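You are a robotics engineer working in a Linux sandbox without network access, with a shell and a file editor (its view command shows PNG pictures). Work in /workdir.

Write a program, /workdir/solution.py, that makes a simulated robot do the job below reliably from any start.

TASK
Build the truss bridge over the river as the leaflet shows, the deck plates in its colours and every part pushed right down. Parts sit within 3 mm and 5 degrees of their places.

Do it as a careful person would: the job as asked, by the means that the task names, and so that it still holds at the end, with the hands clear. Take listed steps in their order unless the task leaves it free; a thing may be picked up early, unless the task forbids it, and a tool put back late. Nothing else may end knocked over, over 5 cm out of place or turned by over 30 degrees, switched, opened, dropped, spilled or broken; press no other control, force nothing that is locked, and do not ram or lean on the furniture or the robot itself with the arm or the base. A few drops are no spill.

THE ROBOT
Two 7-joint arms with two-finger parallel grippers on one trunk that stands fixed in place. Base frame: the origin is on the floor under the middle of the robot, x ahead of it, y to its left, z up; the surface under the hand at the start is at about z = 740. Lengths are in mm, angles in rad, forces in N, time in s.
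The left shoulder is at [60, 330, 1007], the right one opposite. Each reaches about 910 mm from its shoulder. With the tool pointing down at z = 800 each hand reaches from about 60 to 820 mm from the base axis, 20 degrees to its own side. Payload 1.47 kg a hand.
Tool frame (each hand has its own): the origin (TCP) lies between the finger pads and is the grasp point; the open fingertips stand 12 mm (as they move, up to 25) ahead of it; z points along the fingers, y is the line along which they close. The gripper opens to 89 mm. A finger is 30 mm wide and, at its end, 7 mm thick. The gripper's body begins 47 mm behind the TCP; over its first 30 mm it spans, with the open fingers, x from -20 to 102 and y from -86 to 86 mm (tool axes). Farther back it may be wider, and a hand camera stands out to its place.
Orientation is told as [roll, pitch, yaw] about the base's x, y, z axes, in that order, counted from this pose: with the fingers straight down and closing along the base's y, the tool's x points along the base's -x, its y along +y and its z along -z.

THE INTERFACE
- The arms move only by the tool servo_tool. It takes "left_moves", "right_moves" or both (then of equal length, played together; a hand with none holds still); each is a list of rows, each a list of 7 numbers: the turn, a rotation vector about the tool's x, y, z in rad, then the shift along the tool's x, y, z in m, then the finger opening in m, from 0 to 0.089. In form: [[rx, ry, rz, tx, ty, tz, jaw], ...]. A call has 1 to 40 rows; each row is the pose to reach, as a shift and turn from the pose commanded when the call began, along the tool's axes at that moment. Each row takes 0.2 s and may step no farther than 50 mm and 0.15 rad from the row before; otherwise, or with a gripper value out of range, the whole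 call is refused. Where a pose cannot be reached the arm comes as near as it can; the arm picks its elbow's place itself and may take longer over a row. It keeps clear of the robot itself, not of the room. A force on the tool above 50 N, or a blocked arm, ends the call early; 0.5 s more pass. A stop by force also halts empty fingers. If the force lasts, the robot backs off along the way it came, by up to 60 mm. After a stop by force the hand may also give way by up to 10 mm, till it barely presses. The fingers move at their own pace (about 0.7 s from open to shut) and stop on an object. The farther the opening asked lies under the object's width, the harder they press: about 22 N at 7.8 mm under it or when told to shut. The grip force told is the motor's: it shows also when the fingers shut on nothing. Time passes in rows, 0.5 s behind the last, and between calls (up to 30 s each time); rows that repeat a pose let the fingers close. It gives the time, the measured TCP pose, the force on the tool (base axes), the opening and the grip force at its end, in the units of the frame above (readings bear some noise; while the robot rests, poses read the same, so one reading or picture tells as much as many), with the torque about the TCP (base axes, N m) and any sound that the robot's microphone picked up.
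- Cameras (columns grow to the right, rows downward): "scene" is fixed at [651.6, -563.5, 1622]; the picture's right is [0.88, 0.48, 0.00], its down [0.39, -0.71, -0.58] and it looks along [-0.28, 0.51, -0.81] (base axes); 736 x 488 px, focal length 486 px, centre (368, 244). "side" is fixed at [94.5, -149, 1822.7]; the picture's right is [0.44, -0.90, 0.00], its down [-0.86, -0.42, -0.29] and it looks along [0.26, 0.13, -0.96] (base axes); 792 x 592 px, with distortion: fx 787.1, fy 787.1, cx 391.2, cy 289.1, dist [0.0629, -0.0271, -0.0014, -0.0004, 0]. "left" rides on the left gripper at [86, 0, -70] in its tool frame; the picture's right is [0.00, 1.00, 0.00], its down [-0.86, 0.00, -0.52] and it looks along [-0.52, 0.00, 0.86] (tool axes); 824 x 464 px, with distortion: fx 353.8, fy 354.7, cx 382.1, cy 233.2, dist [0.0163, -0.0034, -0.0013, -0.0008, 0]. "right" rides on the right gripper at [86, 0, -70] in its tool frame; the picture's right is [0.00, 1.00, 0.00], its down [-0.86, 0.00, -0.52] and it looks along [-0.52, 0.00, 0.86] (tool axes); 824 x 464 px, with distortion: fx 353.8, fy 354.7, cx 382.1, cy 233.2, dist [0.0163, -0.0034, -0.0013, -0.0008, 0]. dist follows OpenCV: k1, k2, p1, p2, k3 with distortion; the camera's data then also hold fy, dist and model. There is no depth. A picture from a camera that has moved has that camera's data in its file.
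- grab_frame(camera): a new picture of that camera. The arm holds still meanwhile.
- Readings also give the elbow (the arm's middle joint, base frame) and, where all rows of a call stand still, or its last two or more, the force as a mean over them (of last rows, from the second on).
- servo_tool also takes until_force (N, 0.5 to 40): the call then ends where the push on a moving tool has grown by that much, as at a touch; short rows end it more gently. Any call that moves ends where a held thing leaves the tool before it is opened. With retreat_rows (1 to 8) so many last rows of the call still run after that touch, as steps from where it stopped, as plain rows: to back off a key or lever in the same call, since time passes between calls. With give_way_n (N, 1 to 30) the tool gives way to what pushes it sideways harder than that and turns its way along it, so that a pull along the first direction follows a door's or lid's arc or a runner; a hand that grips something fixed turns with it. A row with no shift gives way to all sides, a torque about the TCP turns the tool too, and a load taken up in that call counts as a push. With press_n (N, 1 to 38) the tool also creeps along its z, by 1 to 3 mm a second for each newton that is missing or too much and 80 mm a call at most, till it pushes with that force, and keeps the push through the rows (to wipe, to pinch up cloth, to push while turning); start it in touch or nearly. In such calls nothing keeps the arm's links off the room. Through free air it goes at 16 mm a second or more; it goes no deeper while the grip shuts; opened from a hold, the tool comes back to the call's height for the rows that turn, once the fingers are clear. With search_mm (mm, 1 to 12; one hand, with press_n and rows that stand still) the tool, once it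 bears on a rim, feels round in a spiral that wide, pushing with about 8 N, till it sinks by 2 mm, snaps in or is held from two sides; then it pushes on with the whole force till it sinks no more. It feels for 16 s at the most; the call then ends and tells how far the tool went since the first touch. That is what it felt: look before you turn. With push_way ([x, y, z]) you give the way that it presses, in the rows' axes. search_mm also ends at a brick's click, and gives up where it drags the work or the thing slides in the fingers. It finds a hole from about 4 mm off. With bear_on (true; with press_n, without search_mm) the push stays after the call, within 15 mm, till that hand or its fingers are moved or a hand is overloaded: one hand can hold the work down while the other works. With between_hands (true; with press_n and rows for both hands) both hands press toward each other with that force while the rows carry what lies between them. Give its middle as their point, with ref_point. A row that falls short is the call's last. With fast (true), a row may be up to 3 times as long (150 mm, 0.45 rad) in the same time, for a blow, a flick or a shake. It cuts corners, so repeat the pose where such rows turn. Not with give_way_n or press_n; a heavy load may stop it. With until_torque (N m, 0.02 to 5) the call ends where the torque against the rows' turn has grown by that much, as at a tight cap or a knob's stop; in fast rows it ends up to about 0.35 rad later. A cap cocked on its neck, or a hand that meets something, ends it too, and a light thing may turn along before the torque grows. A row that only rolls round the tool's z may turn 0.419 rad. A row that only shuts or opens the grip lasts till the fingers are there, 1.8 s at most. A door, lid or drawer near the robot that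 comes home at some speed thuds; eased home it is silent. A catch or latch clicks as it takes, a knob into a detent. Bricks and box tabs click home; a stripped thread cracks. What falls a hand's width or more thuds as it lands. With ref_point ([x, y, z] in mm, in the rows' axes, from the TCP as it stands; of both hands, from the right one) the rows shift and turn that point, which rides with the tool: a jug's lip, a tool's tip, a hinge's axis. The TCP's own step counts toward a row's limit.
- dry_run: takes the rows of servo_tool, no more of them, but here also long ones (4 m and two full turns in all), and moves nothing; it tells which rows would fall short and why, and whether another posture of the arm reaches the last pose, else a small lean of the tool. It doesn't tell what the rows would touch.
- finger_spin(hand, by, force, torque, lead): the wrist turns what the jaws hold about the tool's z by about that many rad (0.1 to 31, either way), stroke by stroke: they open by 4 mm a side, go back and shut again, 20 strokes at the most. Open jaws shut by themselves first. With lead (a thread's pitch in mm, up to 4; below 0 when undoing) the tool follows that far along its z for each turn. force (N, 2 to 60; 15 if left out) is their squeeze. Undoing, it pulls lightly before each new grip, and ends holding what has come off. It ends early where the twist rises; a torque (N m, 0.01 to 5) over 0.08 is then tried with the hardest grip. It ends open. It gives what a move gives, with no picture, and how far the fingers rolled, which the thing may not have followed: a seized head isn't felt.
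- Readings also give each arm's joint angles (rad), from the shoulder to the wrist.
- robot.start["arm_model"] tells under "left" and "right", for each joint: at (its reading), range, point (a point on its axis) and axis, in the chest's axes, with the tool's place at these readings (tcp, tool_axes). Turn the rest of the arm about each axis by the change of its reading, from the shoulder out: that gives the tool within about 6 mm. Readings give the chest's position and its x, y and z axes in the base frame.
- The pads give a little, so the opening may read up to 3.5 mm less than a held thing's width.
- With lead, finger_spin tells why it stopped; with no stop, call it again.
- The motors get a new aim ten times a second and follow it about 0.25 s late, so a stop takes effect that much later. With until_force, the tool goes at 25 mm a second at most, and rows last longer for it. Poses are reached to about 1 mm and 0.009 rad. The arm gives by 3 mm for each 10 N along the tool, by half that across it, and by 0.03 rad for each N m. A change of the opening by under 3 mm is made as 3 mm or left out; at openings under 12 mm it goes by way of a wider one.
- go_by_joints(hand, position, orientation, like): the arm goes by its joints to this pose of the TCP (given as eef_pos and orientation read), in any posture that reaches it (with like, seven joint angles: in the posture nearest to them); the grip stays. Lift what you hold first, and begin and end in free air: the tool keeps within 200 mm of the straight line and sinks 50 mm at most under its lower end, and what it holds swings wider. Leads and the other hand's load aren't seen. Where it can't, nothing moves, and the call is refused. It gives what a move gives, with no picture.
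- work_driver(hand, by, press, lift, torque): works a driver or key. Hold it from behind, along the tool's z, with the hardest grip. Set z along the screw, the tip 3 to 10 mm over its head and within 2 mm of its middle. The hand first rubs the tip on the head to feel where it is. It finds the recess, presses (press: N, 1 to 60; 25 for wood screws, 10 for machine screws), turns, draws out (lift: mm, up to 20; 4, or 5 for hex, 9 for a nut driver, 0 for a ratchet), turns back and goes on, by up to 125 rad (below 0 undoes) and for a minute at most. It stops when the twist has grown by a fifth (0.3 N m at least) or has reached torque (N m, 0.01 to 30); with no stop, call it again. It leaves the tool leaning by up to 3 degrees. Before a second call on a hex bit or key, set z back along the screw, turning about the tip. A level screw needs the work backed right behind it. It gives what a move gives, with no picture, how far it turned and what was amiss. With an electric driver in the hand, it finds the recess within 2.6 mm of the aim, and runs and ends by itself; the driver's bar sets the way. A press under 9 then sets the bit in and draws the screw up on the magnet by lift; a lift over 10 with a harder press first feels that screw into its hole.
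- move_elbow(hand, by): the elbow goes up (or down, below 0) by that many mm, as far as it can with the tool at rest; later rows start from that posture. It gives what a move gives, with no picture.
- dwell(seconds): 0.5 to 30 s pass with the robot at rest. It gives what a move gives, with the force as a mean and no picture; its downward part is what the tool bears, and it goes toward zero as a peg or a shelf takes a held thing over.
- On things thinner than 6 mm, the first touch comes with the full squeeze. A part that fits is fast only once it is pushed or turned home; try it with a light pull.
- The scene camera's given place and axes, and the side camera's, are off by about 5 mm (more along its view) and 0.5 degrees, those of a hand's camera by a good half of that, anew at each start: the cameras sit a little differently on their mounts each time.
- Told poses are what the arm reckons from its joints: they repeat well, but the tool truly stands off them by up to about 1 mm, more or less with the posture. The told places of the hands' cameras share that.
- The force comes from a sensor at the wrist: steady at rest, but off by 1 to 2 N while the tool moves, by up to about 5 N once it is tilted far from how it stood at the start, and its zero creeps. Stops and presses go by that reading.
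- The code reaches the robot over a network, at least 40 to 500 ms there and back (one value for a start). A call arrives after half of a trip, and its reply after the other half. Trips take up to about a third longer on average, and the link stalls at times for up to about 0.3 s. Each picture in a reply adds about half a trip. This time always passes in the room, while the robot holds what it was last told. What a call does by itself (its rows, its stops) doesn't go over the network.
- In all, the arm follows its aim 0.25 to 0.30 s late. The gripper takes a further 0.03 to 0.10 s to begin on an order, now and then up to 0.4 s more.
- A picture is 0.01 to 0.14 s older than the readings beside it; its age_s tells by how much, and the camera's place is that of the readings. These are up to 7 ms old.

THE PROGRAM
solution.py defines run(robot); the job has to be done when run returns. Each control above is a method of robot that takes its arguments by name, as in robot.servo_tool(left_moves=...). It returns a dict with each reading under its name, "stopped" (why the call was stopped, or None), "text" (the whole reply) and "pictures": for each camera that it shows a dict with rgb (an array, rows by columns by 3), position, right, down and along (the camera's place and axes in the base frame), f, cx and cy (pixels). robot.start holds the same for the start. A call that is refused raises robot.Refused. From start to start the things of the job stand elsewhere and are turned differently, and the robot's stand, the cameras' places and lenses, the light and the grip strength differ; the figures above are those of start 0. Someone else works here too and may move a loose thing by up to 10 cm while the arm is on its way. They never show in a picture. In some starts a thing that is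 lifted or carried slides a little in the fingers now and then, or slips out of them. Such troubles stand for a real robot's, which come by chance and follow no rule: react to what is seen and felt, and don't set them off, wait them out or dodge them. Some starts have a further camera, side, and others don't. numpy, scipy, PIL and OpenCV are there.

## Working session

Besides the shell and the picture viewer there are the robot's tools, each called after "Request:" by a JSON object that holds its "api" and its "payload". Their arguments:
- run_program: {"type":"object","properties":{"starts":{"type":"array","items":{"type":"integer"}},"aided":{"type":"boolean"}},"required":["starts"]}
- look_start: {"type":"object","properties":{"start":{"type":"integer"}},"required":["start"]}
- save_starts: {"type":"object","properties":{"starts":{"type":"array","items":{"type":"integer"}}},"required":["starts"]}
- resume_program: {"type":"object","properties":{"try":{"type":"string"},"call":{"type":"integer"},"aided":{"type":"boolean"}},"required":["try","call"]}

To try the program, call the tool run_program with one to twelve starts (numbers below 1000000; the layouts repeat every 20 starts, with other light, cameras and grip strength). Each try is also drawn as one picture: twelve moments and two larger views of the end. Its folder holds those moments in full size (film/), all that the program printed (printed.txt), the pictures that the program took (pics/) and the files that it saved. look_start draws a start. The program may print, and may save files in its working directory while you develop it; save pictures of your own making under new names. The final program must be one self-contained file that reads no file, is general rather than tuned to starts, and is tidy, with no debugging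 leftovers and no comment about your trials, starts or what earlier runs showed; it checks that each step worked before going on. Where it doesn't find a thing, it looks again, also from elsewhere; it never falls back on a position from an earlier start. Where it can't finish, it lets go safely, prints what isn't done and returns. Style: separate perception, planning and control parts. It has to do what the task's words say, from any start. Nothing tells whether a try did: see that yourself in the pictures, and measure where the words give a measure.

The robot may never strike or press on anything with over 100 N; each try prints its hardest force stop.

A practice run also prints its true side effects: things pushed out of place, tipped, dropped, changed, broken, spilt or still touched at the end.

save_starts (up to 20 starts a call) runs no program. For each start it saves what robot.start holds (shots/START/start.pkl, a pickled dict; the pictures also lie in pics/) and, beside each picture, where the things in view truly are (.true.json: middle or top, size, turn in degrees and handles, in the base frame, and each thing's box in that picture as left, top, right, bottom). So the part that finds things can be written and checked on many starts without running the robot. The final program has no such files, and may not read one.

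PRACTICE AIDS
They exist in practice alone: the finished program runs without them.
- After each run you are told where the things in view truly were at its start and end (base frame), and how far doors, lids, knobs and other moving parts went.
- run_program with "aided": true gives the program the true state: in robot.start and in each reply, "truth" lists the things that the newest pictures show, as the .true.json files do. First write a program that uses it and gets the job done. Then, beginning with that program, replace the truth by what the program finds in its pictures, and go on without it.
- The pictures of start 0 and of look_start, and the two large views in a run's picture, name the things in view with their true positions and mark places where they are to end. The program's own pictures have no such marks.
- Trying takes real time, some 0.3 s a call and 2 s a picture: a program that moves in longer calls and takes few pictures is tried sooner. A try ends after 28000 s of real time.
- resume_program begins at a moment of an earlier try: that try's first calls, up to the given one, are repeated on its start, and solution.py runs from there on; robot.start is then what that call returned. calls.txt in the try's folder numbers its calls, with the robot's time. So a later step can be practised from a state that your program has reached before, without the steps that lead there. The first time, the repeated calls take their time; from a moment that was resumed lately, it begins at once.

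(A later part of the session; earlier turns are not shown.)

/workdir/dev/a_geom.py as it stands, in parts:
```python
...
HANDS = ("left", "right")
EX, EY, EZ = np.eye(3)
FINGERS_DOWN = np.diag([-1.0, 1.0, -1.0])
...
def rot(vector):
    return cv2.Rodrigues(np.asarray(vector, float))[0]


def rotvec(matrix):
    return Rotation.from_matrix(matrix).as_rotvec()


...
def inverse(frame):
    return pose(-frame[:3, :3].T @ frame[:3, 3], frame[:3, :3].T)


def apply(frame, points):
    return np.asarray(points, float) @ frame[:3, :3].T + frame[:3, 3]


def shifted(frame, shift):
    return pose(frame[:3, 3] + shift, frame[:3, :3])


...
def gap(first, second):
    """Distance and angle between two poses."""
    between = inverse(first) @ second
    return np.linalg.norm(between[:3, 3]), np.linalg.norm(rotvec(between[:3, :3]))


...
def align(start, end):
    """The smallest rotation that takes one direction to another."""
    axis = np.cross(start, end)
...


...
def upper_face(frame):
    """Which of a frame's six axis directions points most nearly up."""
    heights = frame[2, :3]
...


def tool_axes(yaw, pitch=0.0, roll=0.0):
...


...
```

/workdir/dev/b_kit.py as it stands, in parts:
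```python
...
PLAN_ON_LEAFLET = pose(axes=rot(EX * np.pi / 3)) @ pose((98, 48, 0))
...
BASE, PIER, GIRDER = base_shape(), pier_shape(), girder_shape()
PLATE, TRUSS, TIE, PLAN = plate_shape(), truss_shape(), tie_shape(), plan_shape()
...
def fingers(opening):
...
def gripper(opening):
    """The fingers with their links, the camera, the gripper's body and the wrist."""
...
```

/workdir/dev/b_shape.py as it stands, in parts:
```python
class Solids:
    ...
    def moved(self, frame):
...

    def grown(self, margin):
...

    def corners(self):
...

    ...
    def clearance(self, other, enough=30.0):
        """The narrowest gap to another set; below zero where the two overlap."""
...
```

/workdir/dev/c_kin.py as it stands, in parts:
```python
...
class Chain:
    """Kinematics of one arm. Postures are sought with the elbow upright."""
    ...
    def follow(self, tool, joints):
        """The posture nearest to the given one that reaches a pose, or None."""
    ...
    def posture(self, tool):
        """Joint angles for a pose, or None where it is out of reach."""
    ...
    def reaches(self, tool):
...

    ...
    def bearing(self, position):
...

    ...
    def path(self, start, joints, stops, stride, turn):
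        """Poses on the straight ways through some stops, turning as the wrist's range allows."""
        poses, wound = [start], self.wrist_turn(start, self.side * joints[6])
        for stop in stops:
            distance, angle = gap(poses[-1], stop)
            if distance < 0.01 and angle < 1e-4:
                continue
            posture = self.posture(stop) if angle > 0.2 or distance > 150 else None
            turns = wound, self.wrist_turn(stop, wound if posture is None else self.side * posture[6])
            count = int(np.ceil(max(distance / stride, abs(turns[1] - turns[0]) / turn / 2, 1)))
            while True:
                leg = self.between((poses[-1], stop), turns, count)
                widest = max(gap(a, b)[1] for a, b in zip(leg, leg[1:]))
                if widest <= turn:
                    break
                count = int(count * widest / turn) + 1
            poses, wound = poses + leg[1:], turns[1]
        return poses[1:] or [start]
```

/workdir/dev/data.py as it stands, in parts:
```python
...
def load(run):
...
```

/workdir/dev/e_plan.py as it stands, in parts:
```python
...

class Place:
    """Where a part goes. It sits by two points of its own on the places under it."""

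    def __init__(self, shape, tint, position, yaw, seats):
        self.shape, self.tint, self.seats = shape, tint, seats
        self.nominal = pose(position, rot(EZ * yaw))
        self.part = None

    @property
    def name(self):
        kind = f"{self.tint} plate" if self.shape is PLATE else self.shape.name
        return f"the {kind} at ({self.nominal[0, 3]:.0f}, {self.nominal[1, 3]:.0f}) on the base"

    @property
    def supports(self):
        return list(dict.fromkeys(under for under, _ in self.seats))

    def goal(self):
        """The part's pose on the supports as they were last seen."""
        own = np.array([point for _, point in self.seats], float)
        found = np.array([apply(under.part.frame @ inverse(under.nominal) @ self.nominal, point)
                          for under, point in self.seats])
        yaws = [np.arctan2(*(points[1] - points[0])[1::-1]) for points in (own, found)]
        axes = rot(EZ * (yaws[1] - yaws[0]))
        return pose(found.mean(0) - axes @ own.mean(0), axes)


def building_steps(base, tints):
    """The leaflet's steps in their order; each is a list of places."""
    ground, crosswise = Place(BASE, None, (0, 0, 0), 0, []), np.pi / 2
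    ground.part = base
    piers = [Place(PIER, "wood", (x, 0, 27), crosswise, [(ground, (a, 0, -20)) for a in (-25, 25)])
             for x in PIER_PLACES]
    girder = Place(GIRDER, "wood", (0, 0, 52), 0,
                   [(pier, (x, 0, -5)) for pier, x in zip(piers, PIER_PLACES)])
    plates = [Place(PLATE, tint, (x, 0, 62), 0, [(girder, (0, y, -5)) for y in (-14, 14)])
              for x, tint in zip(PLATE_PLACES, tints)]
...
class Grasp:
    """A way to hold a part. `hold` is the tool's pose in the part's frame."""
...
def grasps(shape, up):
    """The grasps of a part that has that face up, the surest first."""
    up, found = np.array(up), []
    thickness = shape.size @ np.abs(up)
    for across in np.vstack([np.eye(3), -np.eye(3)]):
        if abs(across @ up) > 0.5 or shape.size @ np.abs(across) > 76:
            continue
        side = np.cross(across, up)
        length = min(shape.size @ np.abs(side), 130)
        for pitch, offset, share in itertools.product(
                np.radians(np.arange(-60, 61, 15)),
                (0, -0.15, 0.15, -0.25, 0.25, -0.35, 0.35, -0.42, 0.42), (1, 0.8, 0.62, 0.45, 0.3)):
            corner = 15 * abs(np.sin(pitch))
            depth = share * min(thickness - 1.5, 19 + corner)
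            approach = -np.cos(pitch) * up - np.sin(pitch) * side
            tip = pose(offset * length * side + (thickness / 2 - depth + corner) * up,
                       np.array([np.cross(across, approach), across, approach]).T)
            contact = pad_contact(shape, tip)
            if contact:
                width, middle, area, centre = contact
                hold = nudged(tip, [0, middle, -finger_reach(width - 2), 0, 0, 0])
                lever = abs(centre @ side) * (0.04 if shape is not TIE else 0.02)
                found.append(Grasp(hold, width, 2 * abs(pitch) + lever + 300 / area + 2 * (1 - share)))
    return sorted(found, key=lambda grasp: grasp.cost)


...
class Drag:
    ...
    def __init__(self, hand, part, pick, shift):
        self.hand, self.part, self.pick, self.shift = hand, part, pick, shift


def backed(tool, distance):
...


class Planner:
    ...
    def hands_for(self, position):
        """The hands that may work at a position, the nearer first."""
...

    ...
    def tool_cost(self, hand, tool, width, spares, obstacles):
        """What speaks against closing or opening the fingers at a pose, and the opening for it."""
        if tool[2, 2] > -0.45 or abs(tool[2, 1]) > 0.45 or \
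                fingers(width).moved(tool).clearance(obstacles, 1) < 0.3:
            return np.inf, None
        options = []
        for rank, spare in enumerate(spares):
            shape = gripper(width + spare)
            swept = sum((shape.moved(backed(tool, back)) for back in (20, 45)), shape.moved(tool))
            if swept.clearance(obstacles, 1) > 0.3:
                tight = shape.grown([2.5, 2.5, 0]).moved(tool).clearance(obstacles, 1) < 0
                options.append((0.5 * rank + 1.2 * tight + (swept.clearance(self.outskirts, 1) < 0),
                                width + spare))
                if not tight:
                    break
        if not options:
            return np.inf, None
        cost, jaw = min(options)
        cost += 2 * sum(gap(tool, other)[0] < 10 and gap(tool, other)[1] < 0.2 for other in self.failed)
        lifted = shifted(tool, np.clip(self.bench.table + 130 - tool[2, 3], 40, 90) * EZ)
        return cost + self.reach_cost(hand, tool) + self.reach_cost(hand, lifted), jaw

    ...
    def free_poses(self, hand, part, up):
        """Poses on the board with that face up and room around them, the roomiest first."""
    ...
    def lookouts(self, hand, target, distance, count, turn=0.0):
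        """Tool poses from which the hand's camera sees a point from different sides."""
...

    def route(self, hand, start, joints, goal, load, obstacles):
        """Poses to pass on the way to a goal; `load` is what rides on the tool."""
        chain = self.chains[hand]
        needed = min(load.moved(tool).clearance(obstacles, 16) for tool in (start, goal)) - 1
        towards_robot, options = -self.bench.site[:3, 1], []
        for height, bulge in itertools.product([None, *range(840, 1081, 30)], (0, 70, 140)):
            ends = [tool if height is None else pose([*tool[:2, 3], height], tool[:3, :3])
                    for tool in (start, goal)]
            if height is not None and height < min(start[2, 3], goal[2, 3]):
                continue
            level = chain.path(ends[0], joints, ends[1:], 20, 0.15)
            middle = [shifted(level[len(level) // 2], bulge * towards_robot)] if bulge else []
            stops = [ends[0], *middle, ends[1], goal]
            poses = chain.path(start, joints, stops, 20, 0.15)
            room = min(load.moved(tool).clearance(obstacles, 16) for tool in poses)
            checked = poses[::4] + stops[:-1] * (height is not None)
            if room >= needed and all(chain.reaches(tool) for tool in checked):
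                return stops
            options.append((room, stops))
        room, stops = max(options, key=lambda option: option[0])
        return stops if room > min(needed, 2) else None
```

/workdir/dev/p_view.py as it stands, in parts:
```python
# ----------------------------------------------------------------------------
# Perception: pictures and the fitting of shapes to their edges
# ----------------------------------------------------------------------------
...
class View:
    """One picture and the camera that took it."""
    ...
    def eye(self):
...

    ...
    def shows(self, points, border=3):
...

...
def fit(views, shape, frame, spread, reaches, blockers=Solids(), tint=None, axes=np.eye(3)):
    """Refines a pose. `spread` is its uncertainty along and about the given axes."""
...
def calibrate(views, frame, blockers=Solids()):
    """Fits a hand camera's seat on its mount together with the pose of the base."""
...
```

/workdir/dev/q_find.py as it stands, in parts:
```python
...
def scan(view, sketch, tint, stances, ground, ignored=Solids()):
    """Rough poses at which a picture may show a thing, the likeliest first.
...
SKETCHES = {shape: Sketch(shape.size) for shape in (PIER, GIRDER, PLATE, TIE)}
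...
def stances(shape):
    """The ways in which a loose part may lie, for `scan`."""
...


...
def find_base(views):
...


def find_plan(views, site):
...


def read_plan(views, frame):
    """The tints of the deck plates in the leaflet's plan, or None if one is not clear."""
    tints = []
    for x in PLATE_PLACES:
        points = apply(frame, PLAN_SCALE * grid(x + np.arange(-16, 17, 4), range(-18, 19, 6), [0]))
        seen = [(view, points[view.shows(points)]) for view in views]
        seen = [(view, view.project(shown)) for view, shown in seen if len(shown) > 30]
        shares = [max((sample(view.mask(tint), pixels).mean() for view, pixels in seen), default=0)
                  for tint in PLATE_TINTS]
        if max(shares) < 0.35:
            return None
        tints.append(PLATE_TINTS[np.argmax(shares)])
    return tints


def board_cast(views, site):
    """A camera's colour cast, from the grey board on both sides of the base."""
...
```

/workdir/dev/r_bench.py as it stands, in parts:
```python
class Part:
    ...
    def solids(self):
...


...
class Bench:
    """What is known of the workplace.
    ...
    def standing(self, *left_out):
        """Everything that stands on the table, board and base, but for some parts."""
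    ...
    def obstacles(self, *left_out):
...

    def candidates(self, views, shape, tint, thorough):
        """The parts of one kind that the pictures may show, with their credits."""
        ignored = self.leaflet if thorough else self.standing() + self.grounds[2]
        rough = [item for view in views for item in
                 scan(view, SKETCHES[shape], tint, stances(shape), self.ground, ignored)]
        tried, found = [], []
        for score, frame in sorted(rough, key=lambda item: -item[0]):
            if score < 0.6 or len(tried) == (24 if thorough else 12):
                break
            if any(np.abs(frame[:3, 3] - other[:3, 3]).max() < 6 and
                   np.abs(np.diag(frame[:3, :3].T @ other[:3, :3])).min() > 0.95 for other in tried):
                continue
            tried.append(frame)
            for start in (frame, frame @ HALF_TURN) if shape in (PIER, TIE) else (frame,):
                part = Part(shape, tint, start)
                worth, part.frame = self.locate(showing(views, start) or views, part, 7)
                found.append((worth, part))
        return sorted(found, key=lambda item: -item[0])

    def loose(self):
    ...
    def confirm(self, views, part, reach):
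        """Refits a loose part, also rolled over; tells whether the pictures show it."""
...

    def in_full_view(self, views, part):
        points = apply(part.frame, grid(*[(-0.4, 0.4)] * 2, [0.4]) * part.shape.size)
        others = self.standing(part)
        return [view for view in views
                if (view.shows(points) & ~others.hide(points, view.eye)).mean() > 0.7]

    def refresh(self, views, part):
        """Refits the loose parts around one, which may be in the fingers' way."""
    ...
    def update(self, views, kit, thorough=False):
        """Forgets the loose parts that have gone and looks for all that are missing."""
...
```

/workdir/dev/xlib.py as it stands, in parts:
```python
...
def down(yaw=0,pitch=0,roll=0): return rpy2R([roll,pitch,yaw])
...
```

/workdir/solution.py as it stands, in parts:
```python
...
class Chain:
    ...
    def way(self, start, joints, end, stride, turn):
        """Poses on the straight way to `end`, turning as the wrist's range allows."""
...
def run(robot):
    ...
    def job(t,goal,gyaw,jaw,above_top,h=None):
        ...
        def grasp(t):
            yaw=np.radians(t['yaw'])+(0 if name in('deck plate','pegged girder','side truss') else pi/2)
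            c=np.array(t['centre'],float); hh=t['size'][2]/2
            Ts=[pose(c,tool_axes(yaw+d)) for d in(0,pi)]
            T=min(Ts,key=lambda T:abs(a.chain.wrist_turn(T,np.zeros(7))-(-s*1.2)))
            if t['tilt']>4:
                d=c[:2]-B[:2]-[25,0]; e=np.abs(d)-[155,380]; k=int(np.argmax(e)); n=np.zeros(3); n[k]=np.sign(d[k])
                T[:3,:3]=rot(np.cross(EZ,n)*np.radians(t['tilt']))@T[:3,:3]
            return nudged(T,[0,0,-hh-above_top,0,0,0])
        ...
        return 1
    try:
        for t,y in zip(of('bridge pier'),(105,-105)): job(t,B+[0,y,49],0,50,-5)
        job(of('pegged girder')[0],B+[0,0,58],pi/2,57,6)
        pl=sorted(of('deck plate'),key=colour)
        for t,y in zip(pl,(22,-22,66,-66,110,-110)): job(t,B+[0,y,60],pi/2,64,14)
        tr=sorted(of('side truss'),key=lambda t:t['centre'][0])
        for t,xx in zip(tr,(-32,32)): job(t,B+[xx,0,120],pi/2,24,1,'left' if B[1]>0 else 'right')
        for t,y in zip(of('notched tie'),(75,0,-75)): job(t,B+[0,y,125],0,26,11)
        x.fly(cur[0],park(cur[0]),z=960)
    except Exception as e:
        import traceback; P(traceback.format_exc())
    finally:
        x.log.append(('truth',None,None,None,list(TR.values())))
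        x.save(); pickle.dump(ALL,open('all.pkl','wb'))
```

View /workdir/start0/pics/000_scene.png

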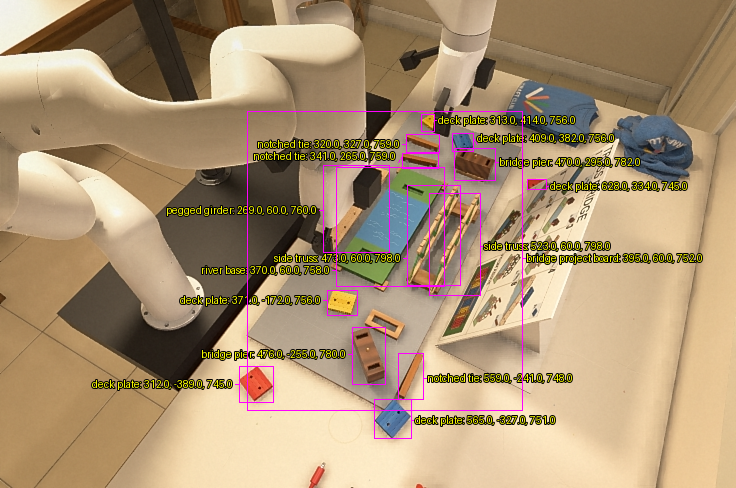

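```bash
cd /workdir && ls runs/008_start57 runs/008_start57/pics | head -30; cat runs/008_start57/calls.txt | head -20; grep -v "^  swing" runs/008_start57/out.txt | grep -i -E "STOP [0-9]|TXT|LOST" | cut -c1-260 | head -30; df -h /workdir | tail -1; du -sh runs
```

```text
runs/008_start57:
all.pkl
calls.txt
film
film.png
log.pkl
out.txt
pics
printed.txt
solution.py

runs/008_start57/pics:
000_left.json
000_left.png
000_right.json
000_right.png
000_scene.json
000_scene.png
000_side.json
000_side.png
003_left.json
003_left.png
004_right.json
004_right.png
006_scene.json
006_scene.png
008_left.json
008_left.png
010_right.json
010_right.png
1 2.8 s go_by_joints
2 4.9 s go_by_joints
3 4.9 s grab_frame
4 5.0 s grab_frame
5 5.1 s grab_frame
6 6.8 s go_by_joints
7 6.9 s grab_frame
8 8.8 s go_by_joints
9 8.9 s grab_frame
10 11.1 s servo_tool
11 11.2 s grab_frame
12 12.0 s servo_tool
13 13.4 s servo_tool
14 14.8 s servo_tool
15 16.5 s servo_tool
16 16.5 s grab_frame
17 16.6 s grab_frame
18 17.9 s servo_tool
19 19.1 s servo_tool
20 20.4 s go_by_joints
   STOP 16.5 stopped in row 6 (left hand): the held thing left the tool; the commanded pose is now the measured one
  LOST t 16.5 p [507.4, 357.4, 899.5] F [-0.1, 0.0, 0.3] op 0.0 q [-0.22  0.01  0.16  2.23 -0.    0.9  -1.95] stop
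   STOP 53.1 stopped in row 4 (left hand): the held thing left the tool; the commanded pose is now the measured one
  LOST t 53.1 p [318.5, 59.7, 892.9] F [-0.2, -0.2, 0.4] op 0.0 q [-0.19 -0.39  0.97  2.49  0.4   0.92 -1.08] stop
   STOP 265.0 stopped in row 15 (right hand): the held thing left the tool; the commanded pose is now the measured one
   TXT 265.0 heard: thud
  LOST t 265.0 p [465.1, -218.5, 945.2] F [0.0, -0.2, -0.2] op 0.0 q [-0.18 -0.15  0.43  2.26  0.07  1.03 -1.  ] stop
/dev/vda        252G  3.5G   78G   5% /
1.9G	runs
```

```bash
cd /workdir && python - <<'E'
import sys; sys.path.insert(0,'dev')
from data import *
L=load('008_start57')
print([ (l[0],l[1]) for l in L[:8]])
im=cv2.imread(sorted(glob.glob('runs/008_start57/pics/*left.png'))[1])[:,:,::-1]
print([np.abs(im.astype(int)-l[2]['rgb']).max() for l in L[:5] if l[1]=='left'])
print(L[0][2].keys()); print(L[0][4][:3])
A=pickle.load(open('runs/008_start57/all.pkl','rb')); print(A[3][2].keys()); print(A[3][2]['text'][:1500])
E
```

```text
[('first', 'left'), ('first', 'right'), ('first', 'scene'), ('park', 'left'), ('park', 'right'), ('pre bridge pier', 'left'), ('lost bridge pier', 'left'), ('lost bridge pier', 'scene')]
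[np.int64(0), np.int64(235)]
dict_keys(['position', 'right', 'down', 'along', 'f', 'cx', 'cy', 'fy', 'dist', 'model', 'age_s', 'rgb'])
[{'name': 'bridge pier', 'centre': [526.0, 397.0, 780.0], 'size': [32.0, 88.0, 58.0], 'yaw': -5.0, 'tilt': 0, 'foot_top_z': [751.0, 809.0]}, {'name': 'bridge pier', 'centre': [520.0, -175.0, 782.0], 'size': [32.0, 88.0, 58.0], 'yaw': -90.0, 'tilt': 0, 'foot_top_z': [753.0, 811.0]}, {'name': 'pegged girder', 'centre': [319.0, 60.0, 760.0], 'size': [270.0, 46.0, 18.0], 'yaw': -90.0, 'tilt': 0, 'foot_top_z': [751.0, 769.0]}]
dict_keys(['stopped', 'text', 't', 'left_eef_pos', 'left_orientation', 'left_wrist_force', 'left_torque', 'left_opening', 'left_finger_force', 'left_joint angles', 'left_elbow', 'right_eef_pos', 'right_orientation', 'right_wrist_force', 'right_torque', 'right_opening', 'right_finger_force', 'right_joint angles', 'right_elbow', 'chest position', 'chest axes', 'truth'])
t: 8.8
left_eef_pos: [340.0, 450.0, 999.7]
left_orientation: [-0.002, 0.003, 1.569]
left_wrist_force: [-0.1, -0.3, 0.3]
left_torque: [0.04, 0.0, -0.01]
left_opening: 88.8
left_finger_force: 0.1
left_joint angles: [-0.393, -0.595, -0.012, 2.482, -0.003, 1.257, -1.974]
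left_elbow: [-52.0, 284.0, 1278.9]
right_eef_pos: [340.1, -390.1, 999.9]
right_orientation: [0.0, -0.002, -1.573]
right_wrist_force: [0.1, 0.0, 0.0]
right_torque: [0.01, 0.02, -0.01]
right_opening: 88.8
right_finger_force: 0.0
right_joint angles: [-0.185, -0.667, -0.019, 2.525, -0.014, 1.283, -1.765]
right_elbow: [-77.9, -305.1, 1270.0]
chest position: [0.0, -0.1, 1007.1]
chest axes: [[1.0, -0.0001, 0.0], [0.0001, 1.0, 0.0], [0.0, 0.0, 1.0]]
```

```bash
cd /workdir && python - <<'E'
import re
p='dev/e_plan.py'; s=open(p).read()
old=s[s.index('    def route(self'):]
new='''    def route(self, hand, start, joints, goal, load, obstacles):
        """Poses to pass on the way to a goal: up, across and down. `load` rides on the tool."""
        chain, options = self.chains[hand], []

        def room(first, stops):
            poses = [first] + chain.path(first, joints, stops, 20, 0.15)
            return min(load.moved(tool).clearance(obstacles, 15) for tool in poses), poses

        def raised(tool, height):
            return shifted(tool, EZ * max(0, height - load.moved(tool).corners()[..., 2].min()))

        for height, bulge in itertools.product(self.bench.table + np.arange(85, 300, 25), (0, 70, 140)):
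            ends = raised(start, height), raised(goal, height)
            across, poses = room(ends[0], ends[1:])
            stops = [*ends, goal]
            if bulge:
                stops.insert(1, shifted(poses[len(poses) // 2], -bulge * self.bench.site[:3, 1]))
                across, poses = room(ends[0], stops[1:3])
            if across < 3 or not all(chain.reaches(tool) for tool in poses[4::4] + poses[-1:]):
                continue
            if all(room(low, [high])[0] > min(3, room(low, [low])[0] - 1)
                   for low, high in zip((start, goal), ends)):
                if across >= 15:
                    return stops
                options.append((across, stops))
        return max(options, key=lambda option: option[0])[1] if options else None
'''
s=s.replace(old,new)
s=s.replace("for back in (20, 45)), shape.moved(tool))","for back in (20, 45, STANDOFF)), shape.moved(tool))")
s=s.replace('''class Place:
''','''STANDOFF = 80.0


class Place:
''')
s=s.replace('''        return pose(found.mean(0) - axes @ own.mean(0), axes)
''','''        return pose(found.mean(0) - axes @ own.mean(0), axes)

    def turned_like(self, frame):
        """A part fits both ways round: gives the half turn, or none, that relates a pose to the goal."""
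        return pose(axes=rot(EZ * np.pi * (frame[:3, 0] @ self.goal()[:3, 0] < 0)))

    def seats_well(self, frame):
        """Whether a part at that pose is in its place and right down."""
        errors = np.array([apply(frame @ self.turned_like(frame), point) - apply(self.goal(), point)
                           for _, point in self.seats])
        return np.abs(errors).max() < 3.5 and errors[:, 2].max() < 2.5 and frame[2, 2] > np.cos(0.08)
''')
s=s.replace('''        self.hand, self.part, self.pick, self.shift = hand, part, pick, shift
''','''        self.hand, self.part, self.pick, self.shift = hand, part, pick, shift
        self.jaw = 0.0
''')
open(p,'w').write(s)

p='dev/r_bench.py'; s=open(p).read()
s=s.replace('''                 scan(view, SKETCHES[shape], tint, stances(shape), self.ground, ignored)]
        tried, found''','''                 scan(view, SKETCHES[shape], tint, stances(shape), self.ground, ignored)]
        rough += [(1.0, self.site @ slot) for slot in self.RACK if shape is TRUSS]
        tried, found''')
s=s.replace('''    def in_full_view(self''','''    def follow(self, views, part, spread, axes, starts):
        """Refits a part that need not lie flat, from several poses; tells whether it shows."""
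        blockers, trials = self.standing(part), []
        for start in starts:
            frame = fit(views, part.shape, start, spread, (12, 8, 5, 3, 2, 2), blockers, part.tint, axes)
            trials.append((credit(views, part.shape, part.tint, frame, blockers), frame))
        worth, frame = max(trials, key=lambda item: item[0])
        part.frame = frame if worth > self.ENOUGH else part.frame
        return worth > self.ENOUGH

    def follow_in_hand(self, views, part, tool):
        """Refits a part between the fingers, where it may have slid down or pivoted."""
        pivots = [tool @ pose(axes=rot(EY * angle)) @ inverse(tool) for angle in (0, -0.1, 0.1)]
        starts = [shifted(pivot @ part.frame, -slide * EZ) for pivot in pivots for slide in (0, 5)]
        return self.follow(views, part, [2.5, 0.4, 4, 0.01, 0.06, 0.01], tool[:3, :3], starts)

    def follow_released(self, views, part):
        """Refits a part that was let go in its place, where it may stand too high."""
        starts = [shifted(part.frame, rise * EZ) for rise in (0, 6)]
        return self.follow(views, part, [2, 2, 3, 0.04, 0.04, 0.04], np.eye(3), starts)

    def follow_seated(self, views, part, height):
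        """Refits a part of the bridge, which has a little play at its known height."""
        level = pose([*part.frame[:2, 3], self.site[2, 3] + height],
                     align(part.frame[:3, 2], EZ) @ part.frame[:3, :3])
        part.frame = fit(views, part.shape, level, [1.2, 1.2, 0.6, 0.002, 0.002, 0.015], (5, 3, 2, 2),
                         self.standing(part), part.tint)

    def in_full_view(self''')
open(p,'w').write(s)
E
cat > dev/d_ctl.py <<'E'


# ----------------------------------------------------------------------------
# Control: one arm
# ----------------------------------------------------------------------------

class Setback(Exception):
    """A step did not work out as planned."""


class Arm:
    """An arm with its gripper and camera. `aim` is the pose last commanded."""

    TURN = 0.14

    def __init__(self, robot, hand, readings):
        self.robot, self.hand, self.readings = robot, hand, readings
        chest = pose(readings["chest position"], np.array(readings["chest axes"]).T)
        self.chain = Chain(robot.start["arm_model"][hand], chest)
        self.side = self.chain.side
        self.aim, self.jaw = self.pose, min(self.opening, 89.0)
        self.correction, self.cast = np.eye(4), None

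    @property
    def pose(self):
        roll, pitch, yaw = self.readings[self.hand + "_orientation"]
        return pose(self.readings[self.hand + "_eef_pos"], tool_axes(yaw, pitch, roll))

    @property
    def opening(self):
        return self.readings[self.hand + "_opening"]

    @property
    def joints(self):
        return np.array(self.readings[self.hand + "_joint angles"])

    def look(self):
        picture = self.robot.grab_frame(camera=self.hand)["pictures"][self.hand]
        view = View(picture, self.correction, self.cast)
        view.blockers = fingers(self.opening).grown(1).moved(self.pose)
        return view

    def play(self, poses, **options):
        """One call through some poses; tells whether the last one was reached."""
        steps = [inverse(self.aim) @ tool for tool in poses]
        rows = [[*rotvec(step[:3, :3]), *(step[:3, 3] / 1000), self.jaw / 1000] for step in steps]
        reply = self.robot.servo_tool(**{self.hand + "_moves": rows}, **options)
        self.readings.update(reply)
        distance, angle = gap(poses[-1], self.pose)
        self.aim = pose((self.pose if distance > 1.3 else poses[-1])[:3, 3],
                        (self.pose if angle > 0.02 else poses[-1])[:3, :3])
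        if "left the tool" in (reply["stopped"] or ""):
            raise Setback("The part slipped out of the fingers.")
        return not reply["stopped"] and distance < 4 and angle < 0.04

    def move(self, *stops, stride=30.0, **options):
        """Goes straight from stop to stop; tells whether the last one was reached."""
        poses = self.chain.path(self.aim, self.joints, stops, stride, self.TURN)
        while poses:
            turned = np.cumsum([gap(a, b)[1] for a, b in zip([self.aim] + poses, poses[:40])])
            count = int(np.sum(turned < 3.0))
            if not self.play(poses[:count], **options):
                return False
            poses = poses[count:]
        return True

    def swing(self, goal):
        """Goes by the joints, high in the free air, into the posture with the elbow upright."""
        yaw, pitch, roll = Rotation.from_matrix(goal[:3, :3] @ FINGERS_DOWN).as_euler("ZYX")
        try:
            self.readings.update(self.robot.go_by_joints(
                hand=self.hand, position=goal[:3, 3].tolist(), orientation=[roll, pitch, yaw],
                like=self.chain.posture(goal).tolist()))
            self.aim = self.pose
        except self.robot.Refused:
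            self.move(goal)

    def raise_elbow(self):
        """The elbow sags sideways over long moves, which takes reach from the wrist."""
        if abs(self.joints[2]) > 0.45:
            try:
                self.readings.update(self.robot.move_elbow(hand=self.hand, by=150))
            except self.robot.Refused:
                pass

    def grip(self, jaw):
        self.jaw = float(np.clip(jaw, 0, 89))
        self.play([self.aim] * 3)

    def press(self, force, poses, **options):
        """Pushes straight down, whatever way the fingers point."""
        self.play(poses, press_n=force, push_way=(-self.aim[2, :3]).tolist(), **options)
E
cat > dev/g_build.py <<'E'


# ----------------------------------------------------------------------------
# Control: the job
# ----------------------------------------------------------------------------

class Builder:
    HOVER = 30.0
    ENTRY = 15.0
    MOST_MOVES = 70

    def __init__(self, robot):
        readings = dict(robot.start)
        self.arms = {hand: Arm(robot, hand, readings) for hand in HANDS}
        self.arm = self.arms["left"]
        self.bench = self.planner = None
        self.steps, self.kit = [], []
        self.held = None
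        self.doubt = None

    # Getting about

    def rest(self, arm, site):
        return pose((340, site[1, 3] / 2 + 420 * arm.side, 1000), tool_axes(arm.side * np.pi / 2))

    def travel(self, goal):
        """Takes the working hand, and what it holds, clear of everything to a pose."""
        arm, load, carried = self.arm, gripper(max(self.arm.jaw, self.arm.opening)), ()
        if self.held:
            part, hold = self.held
            load, carried = load + part.shape.solids.moved(inverse(hold)), (part,)
        arm.raise_elbow()
        stops = self.planner.route(arm.hand, arm.aim, arm.joints, goal, load,
                                   self.bench.obstacles(*carried))
        if stops is None or not arm.move(*stops):
            self.planner.failed.append(goal)
            raise Setback(f"The {arm.hand} hand did not get where it was to go.")

    def park(self):
        rest = self.rest(self.arm, self.bench.site)
        if gap(self.arm.aim, rest)[0] > 10:
            self.travel(rest)

    def work_with(self, hand):
        """Makes a hand the working one; the other waits out of its way."""
        if hand != self.arm.hand:
            self.park()
            self.arm = self.arms[hand]
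        return self.arm

    # Looking over the workplace

    def find_site(self):
        for x, y, yaw in ((400, 250, 0.2), (330, 170, 0.6), (480, 200, 0.3), (400, 380, 0.1)):
            for arm in self.arms.values():
                arm.jaw = 89.0
                arm.swing(pose((x, y * arm.side, 1060), tool_axes(yaw * arm.side, 0.45)))
            views = {hand: [arm.look()] for hand, arm in self.arms.items()}
            site = find_base(views["left"] + views["right"])
            if site is not None:
                return site, views
        raise Setback("The river base was not found.")

    def calibrate_camera(self, arm, site, views):
        """Learns from the base how a camera sits and tints; gives the base's pose as it sees it."""
        above, around = site[:3, 3] + 142 * EZ, []
        yaws = arm.chain.bearing(above) + arm.side * np.array([1, 3, 5, 7]) * np.pi / 4
        arm.swing(pose(above + 80 * EZ, tool_axes(yaws[0])))
        for yaw in yaws:
            arm.move(pose(above, tool_axes(yaw)))
            around.append(arm.look())
        arm.move(shifted(arm.aim, 110 * EZ))
        arm.correction, site = calibrate(around, site)
        for view in views:
            view.frame = view.told @ arm.correction
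        arm.cast = board_cast(around + views, site)
        for view in views:
            view.cast, view.masks = arm.cast, {}
        return site

    def survey_poses(self, arm, site):
        return [pose(site[:3, 3] + (x, y * arm.side, z), tool_axes(yaw * arm.side, pitch))
                for x, y, z, yaw, pitch in ((112, 288, 264, 0.4, 0.3), (70, 410, 285, np.pi / 2, 0.45))]

    def read_leaflet(self, views):
        """Finds the leaflet and gives the tints that it shows for the deck plates."""
        for y in (None, -100, -200, 0):
            if y is not None:
                arm = self.work_with("right")
                arm.swing(pose(self.bench.site[:3, 3] + (30, y, 280), tool_axes(-0.2, 0.2)))
                views = [arm.look()]
            plan = find_plan(views, self.bench.site)
            tints = None if plan is None else read_plan(views, plan)
            if tints:
                self.bench.leaflet = Bench.LEAFLET.moved(plan @ inverse(PLAN_ON_LEAFLET))
                return tints
        raise Setback("The leaflet could not be read.")

    def prepare(self):
        site, views = self.find_site()
        self.arms["right"].swing(self.rest(self.arms["right"], site))
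        sites = []
        for hand, arm in self.arms.items():
            sites.append(self.calibrate_camera(arm, site, views[hand]))
            for tool in self.survey_poses(arm, site):
                arm.swing(tool)
                views[hand].append(arm.look())
            arm.swing(self.rest(arm, site))
        site = pose(np.mean(sites, 0)[:3, 3], Rotation.from_matrix(np.array(sites)[:, :3, :3]).mean().as_matrix())
        self.bench = Bench(site)
        self.planner = Planner(self.bench, {hand: arm.chain for hand, arm in self.arms.items()})
        self.bench.parts += [Part(TRUSS, "wood", site @ slot) for slot in Bench.RACK]
        views = views["left"] + views["right"]
        self.steps = building_steps(Part(BASE, None, site), self.read_leaflet(views))
        order = (PLATE, TRUSS, GIRDER, PIER, TIE)
        self.kit = sorted(((place.shape, place.tint) for step in self.steps for place in step),
                          key=lambda kind: order.index(kind[0]))
        self.bench.update(views, self.kit)

    def missing(self):
        return len(self.kit) - len(self.bench.parts)

    def look_around(self, point, distance, turn=0.0):
        """Pictures of a spot from several sides."""
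        views = []
        for hand in self.planner.hands_for(point):
            for tool in self.planner.lookouts(hand, point, distance, 3 - len(views), turn):
                self.work_with(hand).jaw = 89.0
                self.travel(tool)
                views.append(self.arm.look())
        return views

    def search(self, point):
        """Looks for the missing parts, first around a point and then over the whole workplace."""
        spots = [] if point is None else [np.r_[point[:2], self.bench.table + 20]]
        spots += list(apply(self.bench.site, [(0, 40, 0), (-300, 0, 0), (300, 0, 0),
                                              (-380, 220, 0), (380, 220, 0)]))
        for spot in spots:
            views = self.look_around(spot, 280)
            self.bench.update(views, self.kit)
            if self.missing():
                self.bench.update(views, self.kit, thorough=True)
            if not self.missing():
                return

    # Handling one part

    def approach(self, move, place):
        """Brings a hand before a part, and revises the plan on a close look."""
        part = move.part
        for _ in range(3):
            self.work_with(move.hand).jaw = move.jaw
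            self.travel(backed(move.pick, STANDOFF))
            self.doubt = part.frame[:3, 3]
            views = [self.arm.look()]
            if not self.bench.confirm(views, part, 16):
                self.bench.parts.remove(part)
                raise Setback(f"The {part.shape.name} is no longer where it was.")
            self.bench.refresh(views, part)
            earlier, move = move, self.planner.plan(part, place)
            if move is None:
                break
            distance, angle = gap(move.pick, earlier.pick)
            if move.hand == earlier.hand and distance < 12 and angle < 0.3:
                self.arm.jaw = move.jaw
                self.arm.move(backed(move.pick, 50))
                return move
        raise Setback(f"No sure way to take the {part.shape.name} was found.")

    def regard(self):
        """Measures how the held part sits in the fingers; gives the picture."""
        part, hold = self.held
        views, tool = [self.arm.look()], self.arm.pose
        part.frame = tool @ inverse(hold)
        if not self.bench.follow_in_hand(views, part, tool):
            raise Setback(f"The {part.shape.name} does not sit in the fingers as it should.")
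        self.held = part, inverse(part.frame) @ tool
        return views

    def pick_up(self, move):
        arm, part = self.arm, move.part
        arm.move(move.pick, stride=5, until_force=8)
        self.planner.failed.append(move.pick)
        if gap(arm.pose, move.pick)[0] > 2.5:
            raise Setback(f"The fingers met something on their way to the {part.shape.name}.")
        arm.grip(0)
        if not -5 < arm.opening - move.grasp.width < 2 or \
                not self.bench.follow_in_hand([arm.look()], part, arm.pose):
            arm.grip(move.jaw)
            raise Setback(f"The fingers did not close on the {part.shape.name}.")
        self.planner.failed.pop()
        self.held = part, inverse(part.frame) @ arm.pose
        if not arm.move(shifted(arm.aim, self.HOVER * EZ), stride=8):
            raise Setback(f"The {part.shape.name} did not come up freely.")

    def lower(self, target):
        """Lowers the held part until it bears; gives how far over the target it then is."""
        tool = target @ self.held[1]
        self.arm.move(shifted(tool, self.ENTRY * EZ), stride=5, until_force=6)
        self.arm.move(shifted(tool, -5 * EZ), stride=2, until_force=6)
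        return self.arm.pose[2, 3] - tool[2, 3]

    def let_go(self, opening):
        part, hold = self.held
        part.frame, self.held = self.arm.pose @ inverse(hold), None
        self.doubt = part.frame[:3, 3]
        self.arm.grip(opening)
        self.arm.move(backed(self.arm.aim, STANDOFF), stride=15)
        return [self.arm.look()]

    def set_down(self, target, release):
        part, hold = self.held
        self.travel(shifted(target @ hold, self.HOVER * EZ))
        self.regard()
        self.lower(target)
        if not self.bench.confirm(self.let_go(release), part, 12):
            self.bench.parts.remove(part)
            raise Setback(f"The {part.shape.name} did not stay as it was set down.")

    def push_home(self, place):
        """One attempt at setting the held part in; tells whether it went right down."""
        arm, part = self.arm, self.held[0]
        views = self.regard()
        for under in place.supports:
            self.bench.follow_seated(views, under.part, under.nominal[2, 3])
        target = place.goal() @ place.turned_like(part.frame)
        if self.lower(target) > 2.5:
            arm.press(9, [arm.aim] * 3, search_mm=3)
        arm.press(10, [arm.aim] * 3)
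        self.regard()
        return place.seats_well(part.frame)

    def build_in(self, move):
        part, place = move.part, move.place
        hover = shifted(move.target @ self.held[1], self.HOVER * EZ)
        self.travel(hover)
        for _ in range(3):
            if self.push_home(place):
                break
            self.arm.move(hover, stride=5)
        else:
            raise Setback(f"The {part.shape.name} would not go into its place.")
        views = self.let_go(move.release)
        if not self.bench.follow_released(views, part):
            self.bench.parts.remove(part)
            raise Setback(f"The {part.shape.name} did not stay in its place.")
        if not place.seats_well(part.frame):
            raise Setback(f"The {part.shape.name} does not sit right.")
        part.frame = part.frame @ place.turned_like(part.frame)
        part.seated, place.part = True, part
        self.bench.follow_seated(views, part, place.nominal[2, 3])

    def drag(self, move):
        arm = self.arm
        arm.move(shifted(move.pick, -4 * EZ), stride=4, until_force=4)
        if gap(arm.pose, move.pick)[0] > 5:
            self.planner.failed.append(move.pick)
            raise Setback(f"The fingers did not come down on the {move.part.shape.name}.")
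        arm.press(5, [shifted(arm.aim, share * move.shift) for share in np.linspace(0, 1, 20)])
        move.part.frame = shifted(move.part.frame, move.shift)
        arm.move(backed(arm.aim, STANDOFF), stride=15)

    # The whole job

    def next_move(self, places):
        """The next move for one of some open places, with that place; the shortest way first."""
        pairs = [(part, place) for place in places for part in self.bench.loose()
                 if (part.shape, part.tint) == (place.shape, place.tint)]
        for part, place in sorted(pairs, key=lambda pair: gap(pair[0].frame, pair[1].goal())[0]):
            move = self.planner.plan(part, place)
            if move:
                return move, place
        raise Setback(f"No part can be brought to {places[0].name}.")

    def advance(self, places):
        move = self.approach(*self.next_move(places))
        if isinstance(move, Drag):
            self.drag(move)
            return
        self.pick_up(move)
        if move.place:
            self.build_in(move)
        else:
            self.set_down(move.target, move.release)

    def empty_hand(self):
        """After a setback: puts aside what the working hand still holds and backs it off."""
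        arm = self.arm
        if self.held and arm.opening < 2:
            self.bench.parts.remove(self.held[0])
            self.held, self.doubt = None, arm.pose[:3, 3]
        if self.held:
            part, hold = self.held
            part.frame = arm.pose @ inverse(hold)
            arm.move(shifted(arm.aim, self.HOVER * EZ), stride=8)
            poses = self.planner.free_poses(arm.hand, part, upper_face(part.frame))
            grasp = Grasp(hold, arm.opening + 2, 0)
            self.set_down(*next(self.planner.set_down(arm.hand, grasp, poses, self.bench.obstacles(part))))
        elif gripper(arm.opening).moved(arm.pose).clearance(self.bench.obstacles()) < 25:
            arm.move(backed(arm.aim, 50), stride=15)

    def open_places(self):
        """The places of the first step that is not finished."""
        return next(filter(None, ([place for place in step if place.part is None]
                                  for step in self.steps)), [])

    def build(self):
        troubled = False
        for _ in range(self.MOST_MOVES):
            try:
                if troubled:
                    self.empty_hand()
                    if self.missing():
                        self.search(self.doubt)
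                    troubled = False
                if not self.open_places():
                    break
                self.advance(self.open_places())
            except Setback as setback:
                print(setback)
                troubled = True
        self.park()


def run(robot):
    builder = Builder(robot)
    try:
        builder.prepare()
        builder.build()
    except Setback as setback:
        print(setback)
    undone = [place.name for step in builder.steps for place in step if place.part is None]
    if undone or not builder.steps:
        print("Not done:", ", ".join(undone) or "the whole bridge")
    else:
        print("The bridge is built.")
E
cat > dev/z_dev.py <<'E'


# ---- development tracing (not part of the final program) ----
import pickle as _pk, time as _time, traceback as _tb, builtins as _bi
np.set_printoptions(precision=1, suppress=True, linewidth=200)
_out = None; _B = [None]; _last = {}; _calls = []; _states = []
def _log(*a):
    global _out
    if _out is None: _out = open(_OUT, 'w')
    _bi.print('%6.1f' % _last.get('t', 0), '#%d' % len(_calls), *a, file=_out, flush=True)
def print(*a):
    _log('PRINT', *a); _bi.print('%.0f' % _last.get('t', 0), *a)
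_OUT = 'out.txt'
class _Robot:
    def __init__(s, r): s.r = r; s.start = r.start; s.Refused = r.Refused
    def __getattr__(s, n):
        def call(**k):
            try: rep = getattr(s.r, n)(**k)
            except s.Refused as e:
                _calls.append((n, k, str(e))); _log('REFUSED', n, e); raise
            light = dict(rep); light['pictures'] = {c: {a: b for a, b in p.items() if a != 'rgb'} for c, p in (rep.get('pictures') or {}).items()}
            _calls.append((n, k, light)); _last.update(rep)
            if rep.get('stopped') and 'changed by as much' not in rep['stopped']: _log('   STOP', rep['stopped'][:150])
            for l in rep.get('text', '').split('\n'):
                if n != 'grab_frame' and l and not l.startswith(('left_', 'right_', 'chest', 't:', 'truth', 'stopped', 'stops so')): _log('   TXT', l[:170])
            return rep
        return call
_NAMES = {'base': 'river base', 'pier': 'bridge pier', 'girder': 'pegged girder', 'plate': 'deck plate', 'truss': 'side truss', 'tie': 'notched tie'}
def _centre(shape, frame):
    c = shape.solids.corners().reshape(-1, 3); return apply(frame, (c.min(0) + c.max(0)) / 2)
def _err(part, frame=None):
    frame = part.frame if frame is None else frame
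    T = [t for t in _last.get('truth') or [] if t['name'] == _NAMES[part.shape.name]]
    c = _centre(part.shape, frame); s = '%s %s at %s tilt %.1f' % (part.tint, part.shape.name, c, np.degrees(np.arccos(np.clip(frame[2, 2], -1, 1))))
    if T:
        t = min(T, key=lambda t: np.linalg.norm(t['centre'] - c)); s += ' | err %s truetilt %s' % (c - t['centre'], t['tilt'])
    return s
def _wrap(cls, name, after=None, before=None):
    old = getattr(cls, name)
    def new(self, *a, **k):
        if before: before(self, *a, **k)
        t0 = _time.process_time(); r = old(self, *a, **k); _last['cpu'] = _time.process_time() - t0
        if after: after(self, r, *a, **k)
        return r
    setattr(cls, name, new)
_cr = []
_credit = credit
def credit(*a, **k):
    c = _credit(*a, **k); _cr.append(c); return c
def _clear(*a, **k): _cr.clear()
def _best(): return '%.2f' % max(_cr, default=0)
def _snap(arm, view):
    b = _B[0]
    _states.append(dict(call=len(_calls), hand=arm.hand, correction=arm.correction, cast=arm.cast, tool=arm.pose, opening=arm.opening, site=b.bench and b.bench.site, leaflet=b.bench and (b.bench.leaflet.frames, b.bench.leaflet.halves),
                        held=b.held and (b.bench.parts.index(b.held[0]), b.held[1]),
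                        parts=[(p.shape.name, p.tint, p.frame, p.seated) for p in (b.bench.parts if b.bench else [])]))
_wrap(Arm, 'look', _snap)
_wrap(Arm, 'raise_elbow', lambda s, r: abs(_last['j'][2]) > 0.45 and _log('   elbow', np.round(_last['j'], 2).tolist(), np.round(s.joints, 2).tolist()), lambda s: _last.update(j=s.joints))
_wrap(Bench, 'confirm', lambda s, r, v, p, reach: _log('  confirm', r, _best(), _err(p)), _clear)
_wrap(Bench, 'follow', lambda s, r, v, p, *a: _log('  follow', r, _best(), _err(p)), _clear)
_wrap(Bench, 'follow_seated', lambda s, r, v, p, h: _log('   seated', _err(p)))
_wrap(Bench, 'candidates', lambda s, r, v, sh, t, th: _log('  candidates', sh.name, t, th, '%.0fs' % _last['cpu'], [('%.2f' % c, p.frame[:3, 3].round().tolist()) for c, p in r[:6]]))
_wrap(Bench, 'update', lambda s, r, *a, **k: [_log('  known', _err(p)) for p in s.loose()])
_wrap(Builder, 'calibrate_camera', lambda s, r, arm, *a: _log('cal', arm.hand, r[:3, 3], arm.correction[:3, 3], np.degrees(rotvec(arm.correction[:3, :3])), np.round(arm.cast, 2).tolist()))
_wrap(Builder, 'read_leaflet', lambda s, r, v: _log('leaflet', r, s.bench.leaflet.frames[0, :3, 3]))
_wrap(Builder, 'lower', lambda s, r, t: _log('  lowered %.1f' % r, 'F', _last[s.arm.hand + '_wrist_force'], 'off', (s.arm.pose - t @ s.held[1])[:3, 3], np.degrees(rotvec(s.arm.pose[:3, :3] @ (t @ s.held[1])[:3, :3].T))))
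_wrap(Arm, 'press', lambda s, r, f, p, **k: _log('  pressed', k, s.pose[:3, 3] - _last['p0'], 'F', _last[s.hand + '_wrist_force']), lambda s, *a, **k: _last.update(p0=s.pose[:3, 3]))
_wrap(Place, 'seats_well', lambda s, r, f: _log('  seats', r, [(apply(f @ s.turned_like(f), q) - apply(s.goal(), q)).round(1).tolist() for _, q in s.seats]))
def _move(s, m, *a):
    _log(type(m).__name__, m.hand, _err(m.part), 'pick', m.pick[:3, 3], m.pick[:3, 2].round(2).tolist(), 'jaw %.0f' % m.jaw, getattr(m, 'place', None) and m.place.name)
_wrap(Builder, 'approach', None, _move)
_wrap(Builder, 'pick_up', lambda s, r, m: _log('  picked', s.arm.opening, _last[s.arm.hand + '_finger_force'], 'to', m.target[:3, 3]))
_wrap(Builder, '__init__', lambda s, r, robot: _B.__setitem__(0, s))
_run = run
def run(robot):
    t0 = _time.process_time()
    try: _run(_Robot(robot))
    except Exception:
        _log(_tb.format_exc()); _bi.print(_tb.format_exc()[-600:])
    finally:
        _log('cpu %.0f' % (_time.process_time() - t0))
        if _OUT == 'out.txt':
            start = dict(robot.start); start['pictures'] = {}
            _pk.dump((start, _calls, _states), open('trace.pkl', 'wb'))
E
cat > mk.sh <<'E'
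#!/bin/bash
cd /workdir/dev
cat a_geom.py b_shape.py b_kit.py p_view.py q_find.py r_bench.py c_kin.py e_plan.py d_ctl.py g_build.py > ../solution.py
[ "$1" = dev ] && cat z_dev.py >> ../solution.py
cd ..; python -c "import solution" && wc -l solution.py
E
chmod +x mk.sh; ./mk.sh dev
python - <<'E'
import re
s=open('/workdir/dev/c_kin.py').read()
s=s.replace('''            poses, wound = poses + leg[1:], turns[1]
''','''            poses, wound = poses + leg[1:] + leg[-1:] * (stop is not stops[-1]), turns[1]
''')
open('/workdir/dev/c_kin.py','w').write(s)
E
./mk.sh dev; export OMP_NUM_THREADS=1 OPENBLAS_NUM_THREADS=1; (timeout 500 python v/t8.py 0 4 > v/o0.txt 2>&1 & timeout 500 python v/t8.py 3 4 > v/o1.txt 2>&1; wait); cat v/o0.txt v/o1.txt
```

```text
1896 solution.py
1896 solution.py
0 3s/1s tie [r 0>0 w12+18 c3.7 ]
4 1s/1s tie [l 0>0 w12+9 c2.7 ]; tie [r 15>15 w12+18 c1.4 ]
8 2s/1s plate [l 0>0 w50+9 c1.2 ]; plate [r 0>0 w42+18 c2.0 ] [r 0>0 w50+18 c1.2 ]; tie [r 15>15 w12+9 c2.3 ]; tie [l 0>0 w12+18 c3.7 ]
12 1s/1s 
16 3s/1s plate [l 15>15 w50+18 c2.5 ]; tie [r 60>30 w16+9 c4.6 ] [r 60>30 w12+18 c3.6 ] [r 0>0 w12+18 c0.7 ]
3 4s/1s plate [r 6>15 w42+18 c3.0 ] [r 0>0 w50+18 c1.2 ]; tie [l 0>0 w12+9 c0.7 ]; tie [r 0>0 w12+9 c0.7 ]
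7 2s/1s pier [r 45>45 w49+18 c3.6 ] [r 60>30 w32+18 c2.6 ]
11 6s/1s plate DRAG[31.82 31.82  0.  ] [ 0.42 -0.31 -0.85] [l 15>15 w50+18 c2.7 ]
15 2s/1s pier [r 60>30 w40+18 c4.2 ] [r 60>30 w32+18 c2.6 ]; tie [r 45>30 w12+18 c2.4 ]
19 2s/1s pier [l 30>60 w49+18 c3.7 ] [l 60>30 w32+18 c2.6 ]
```

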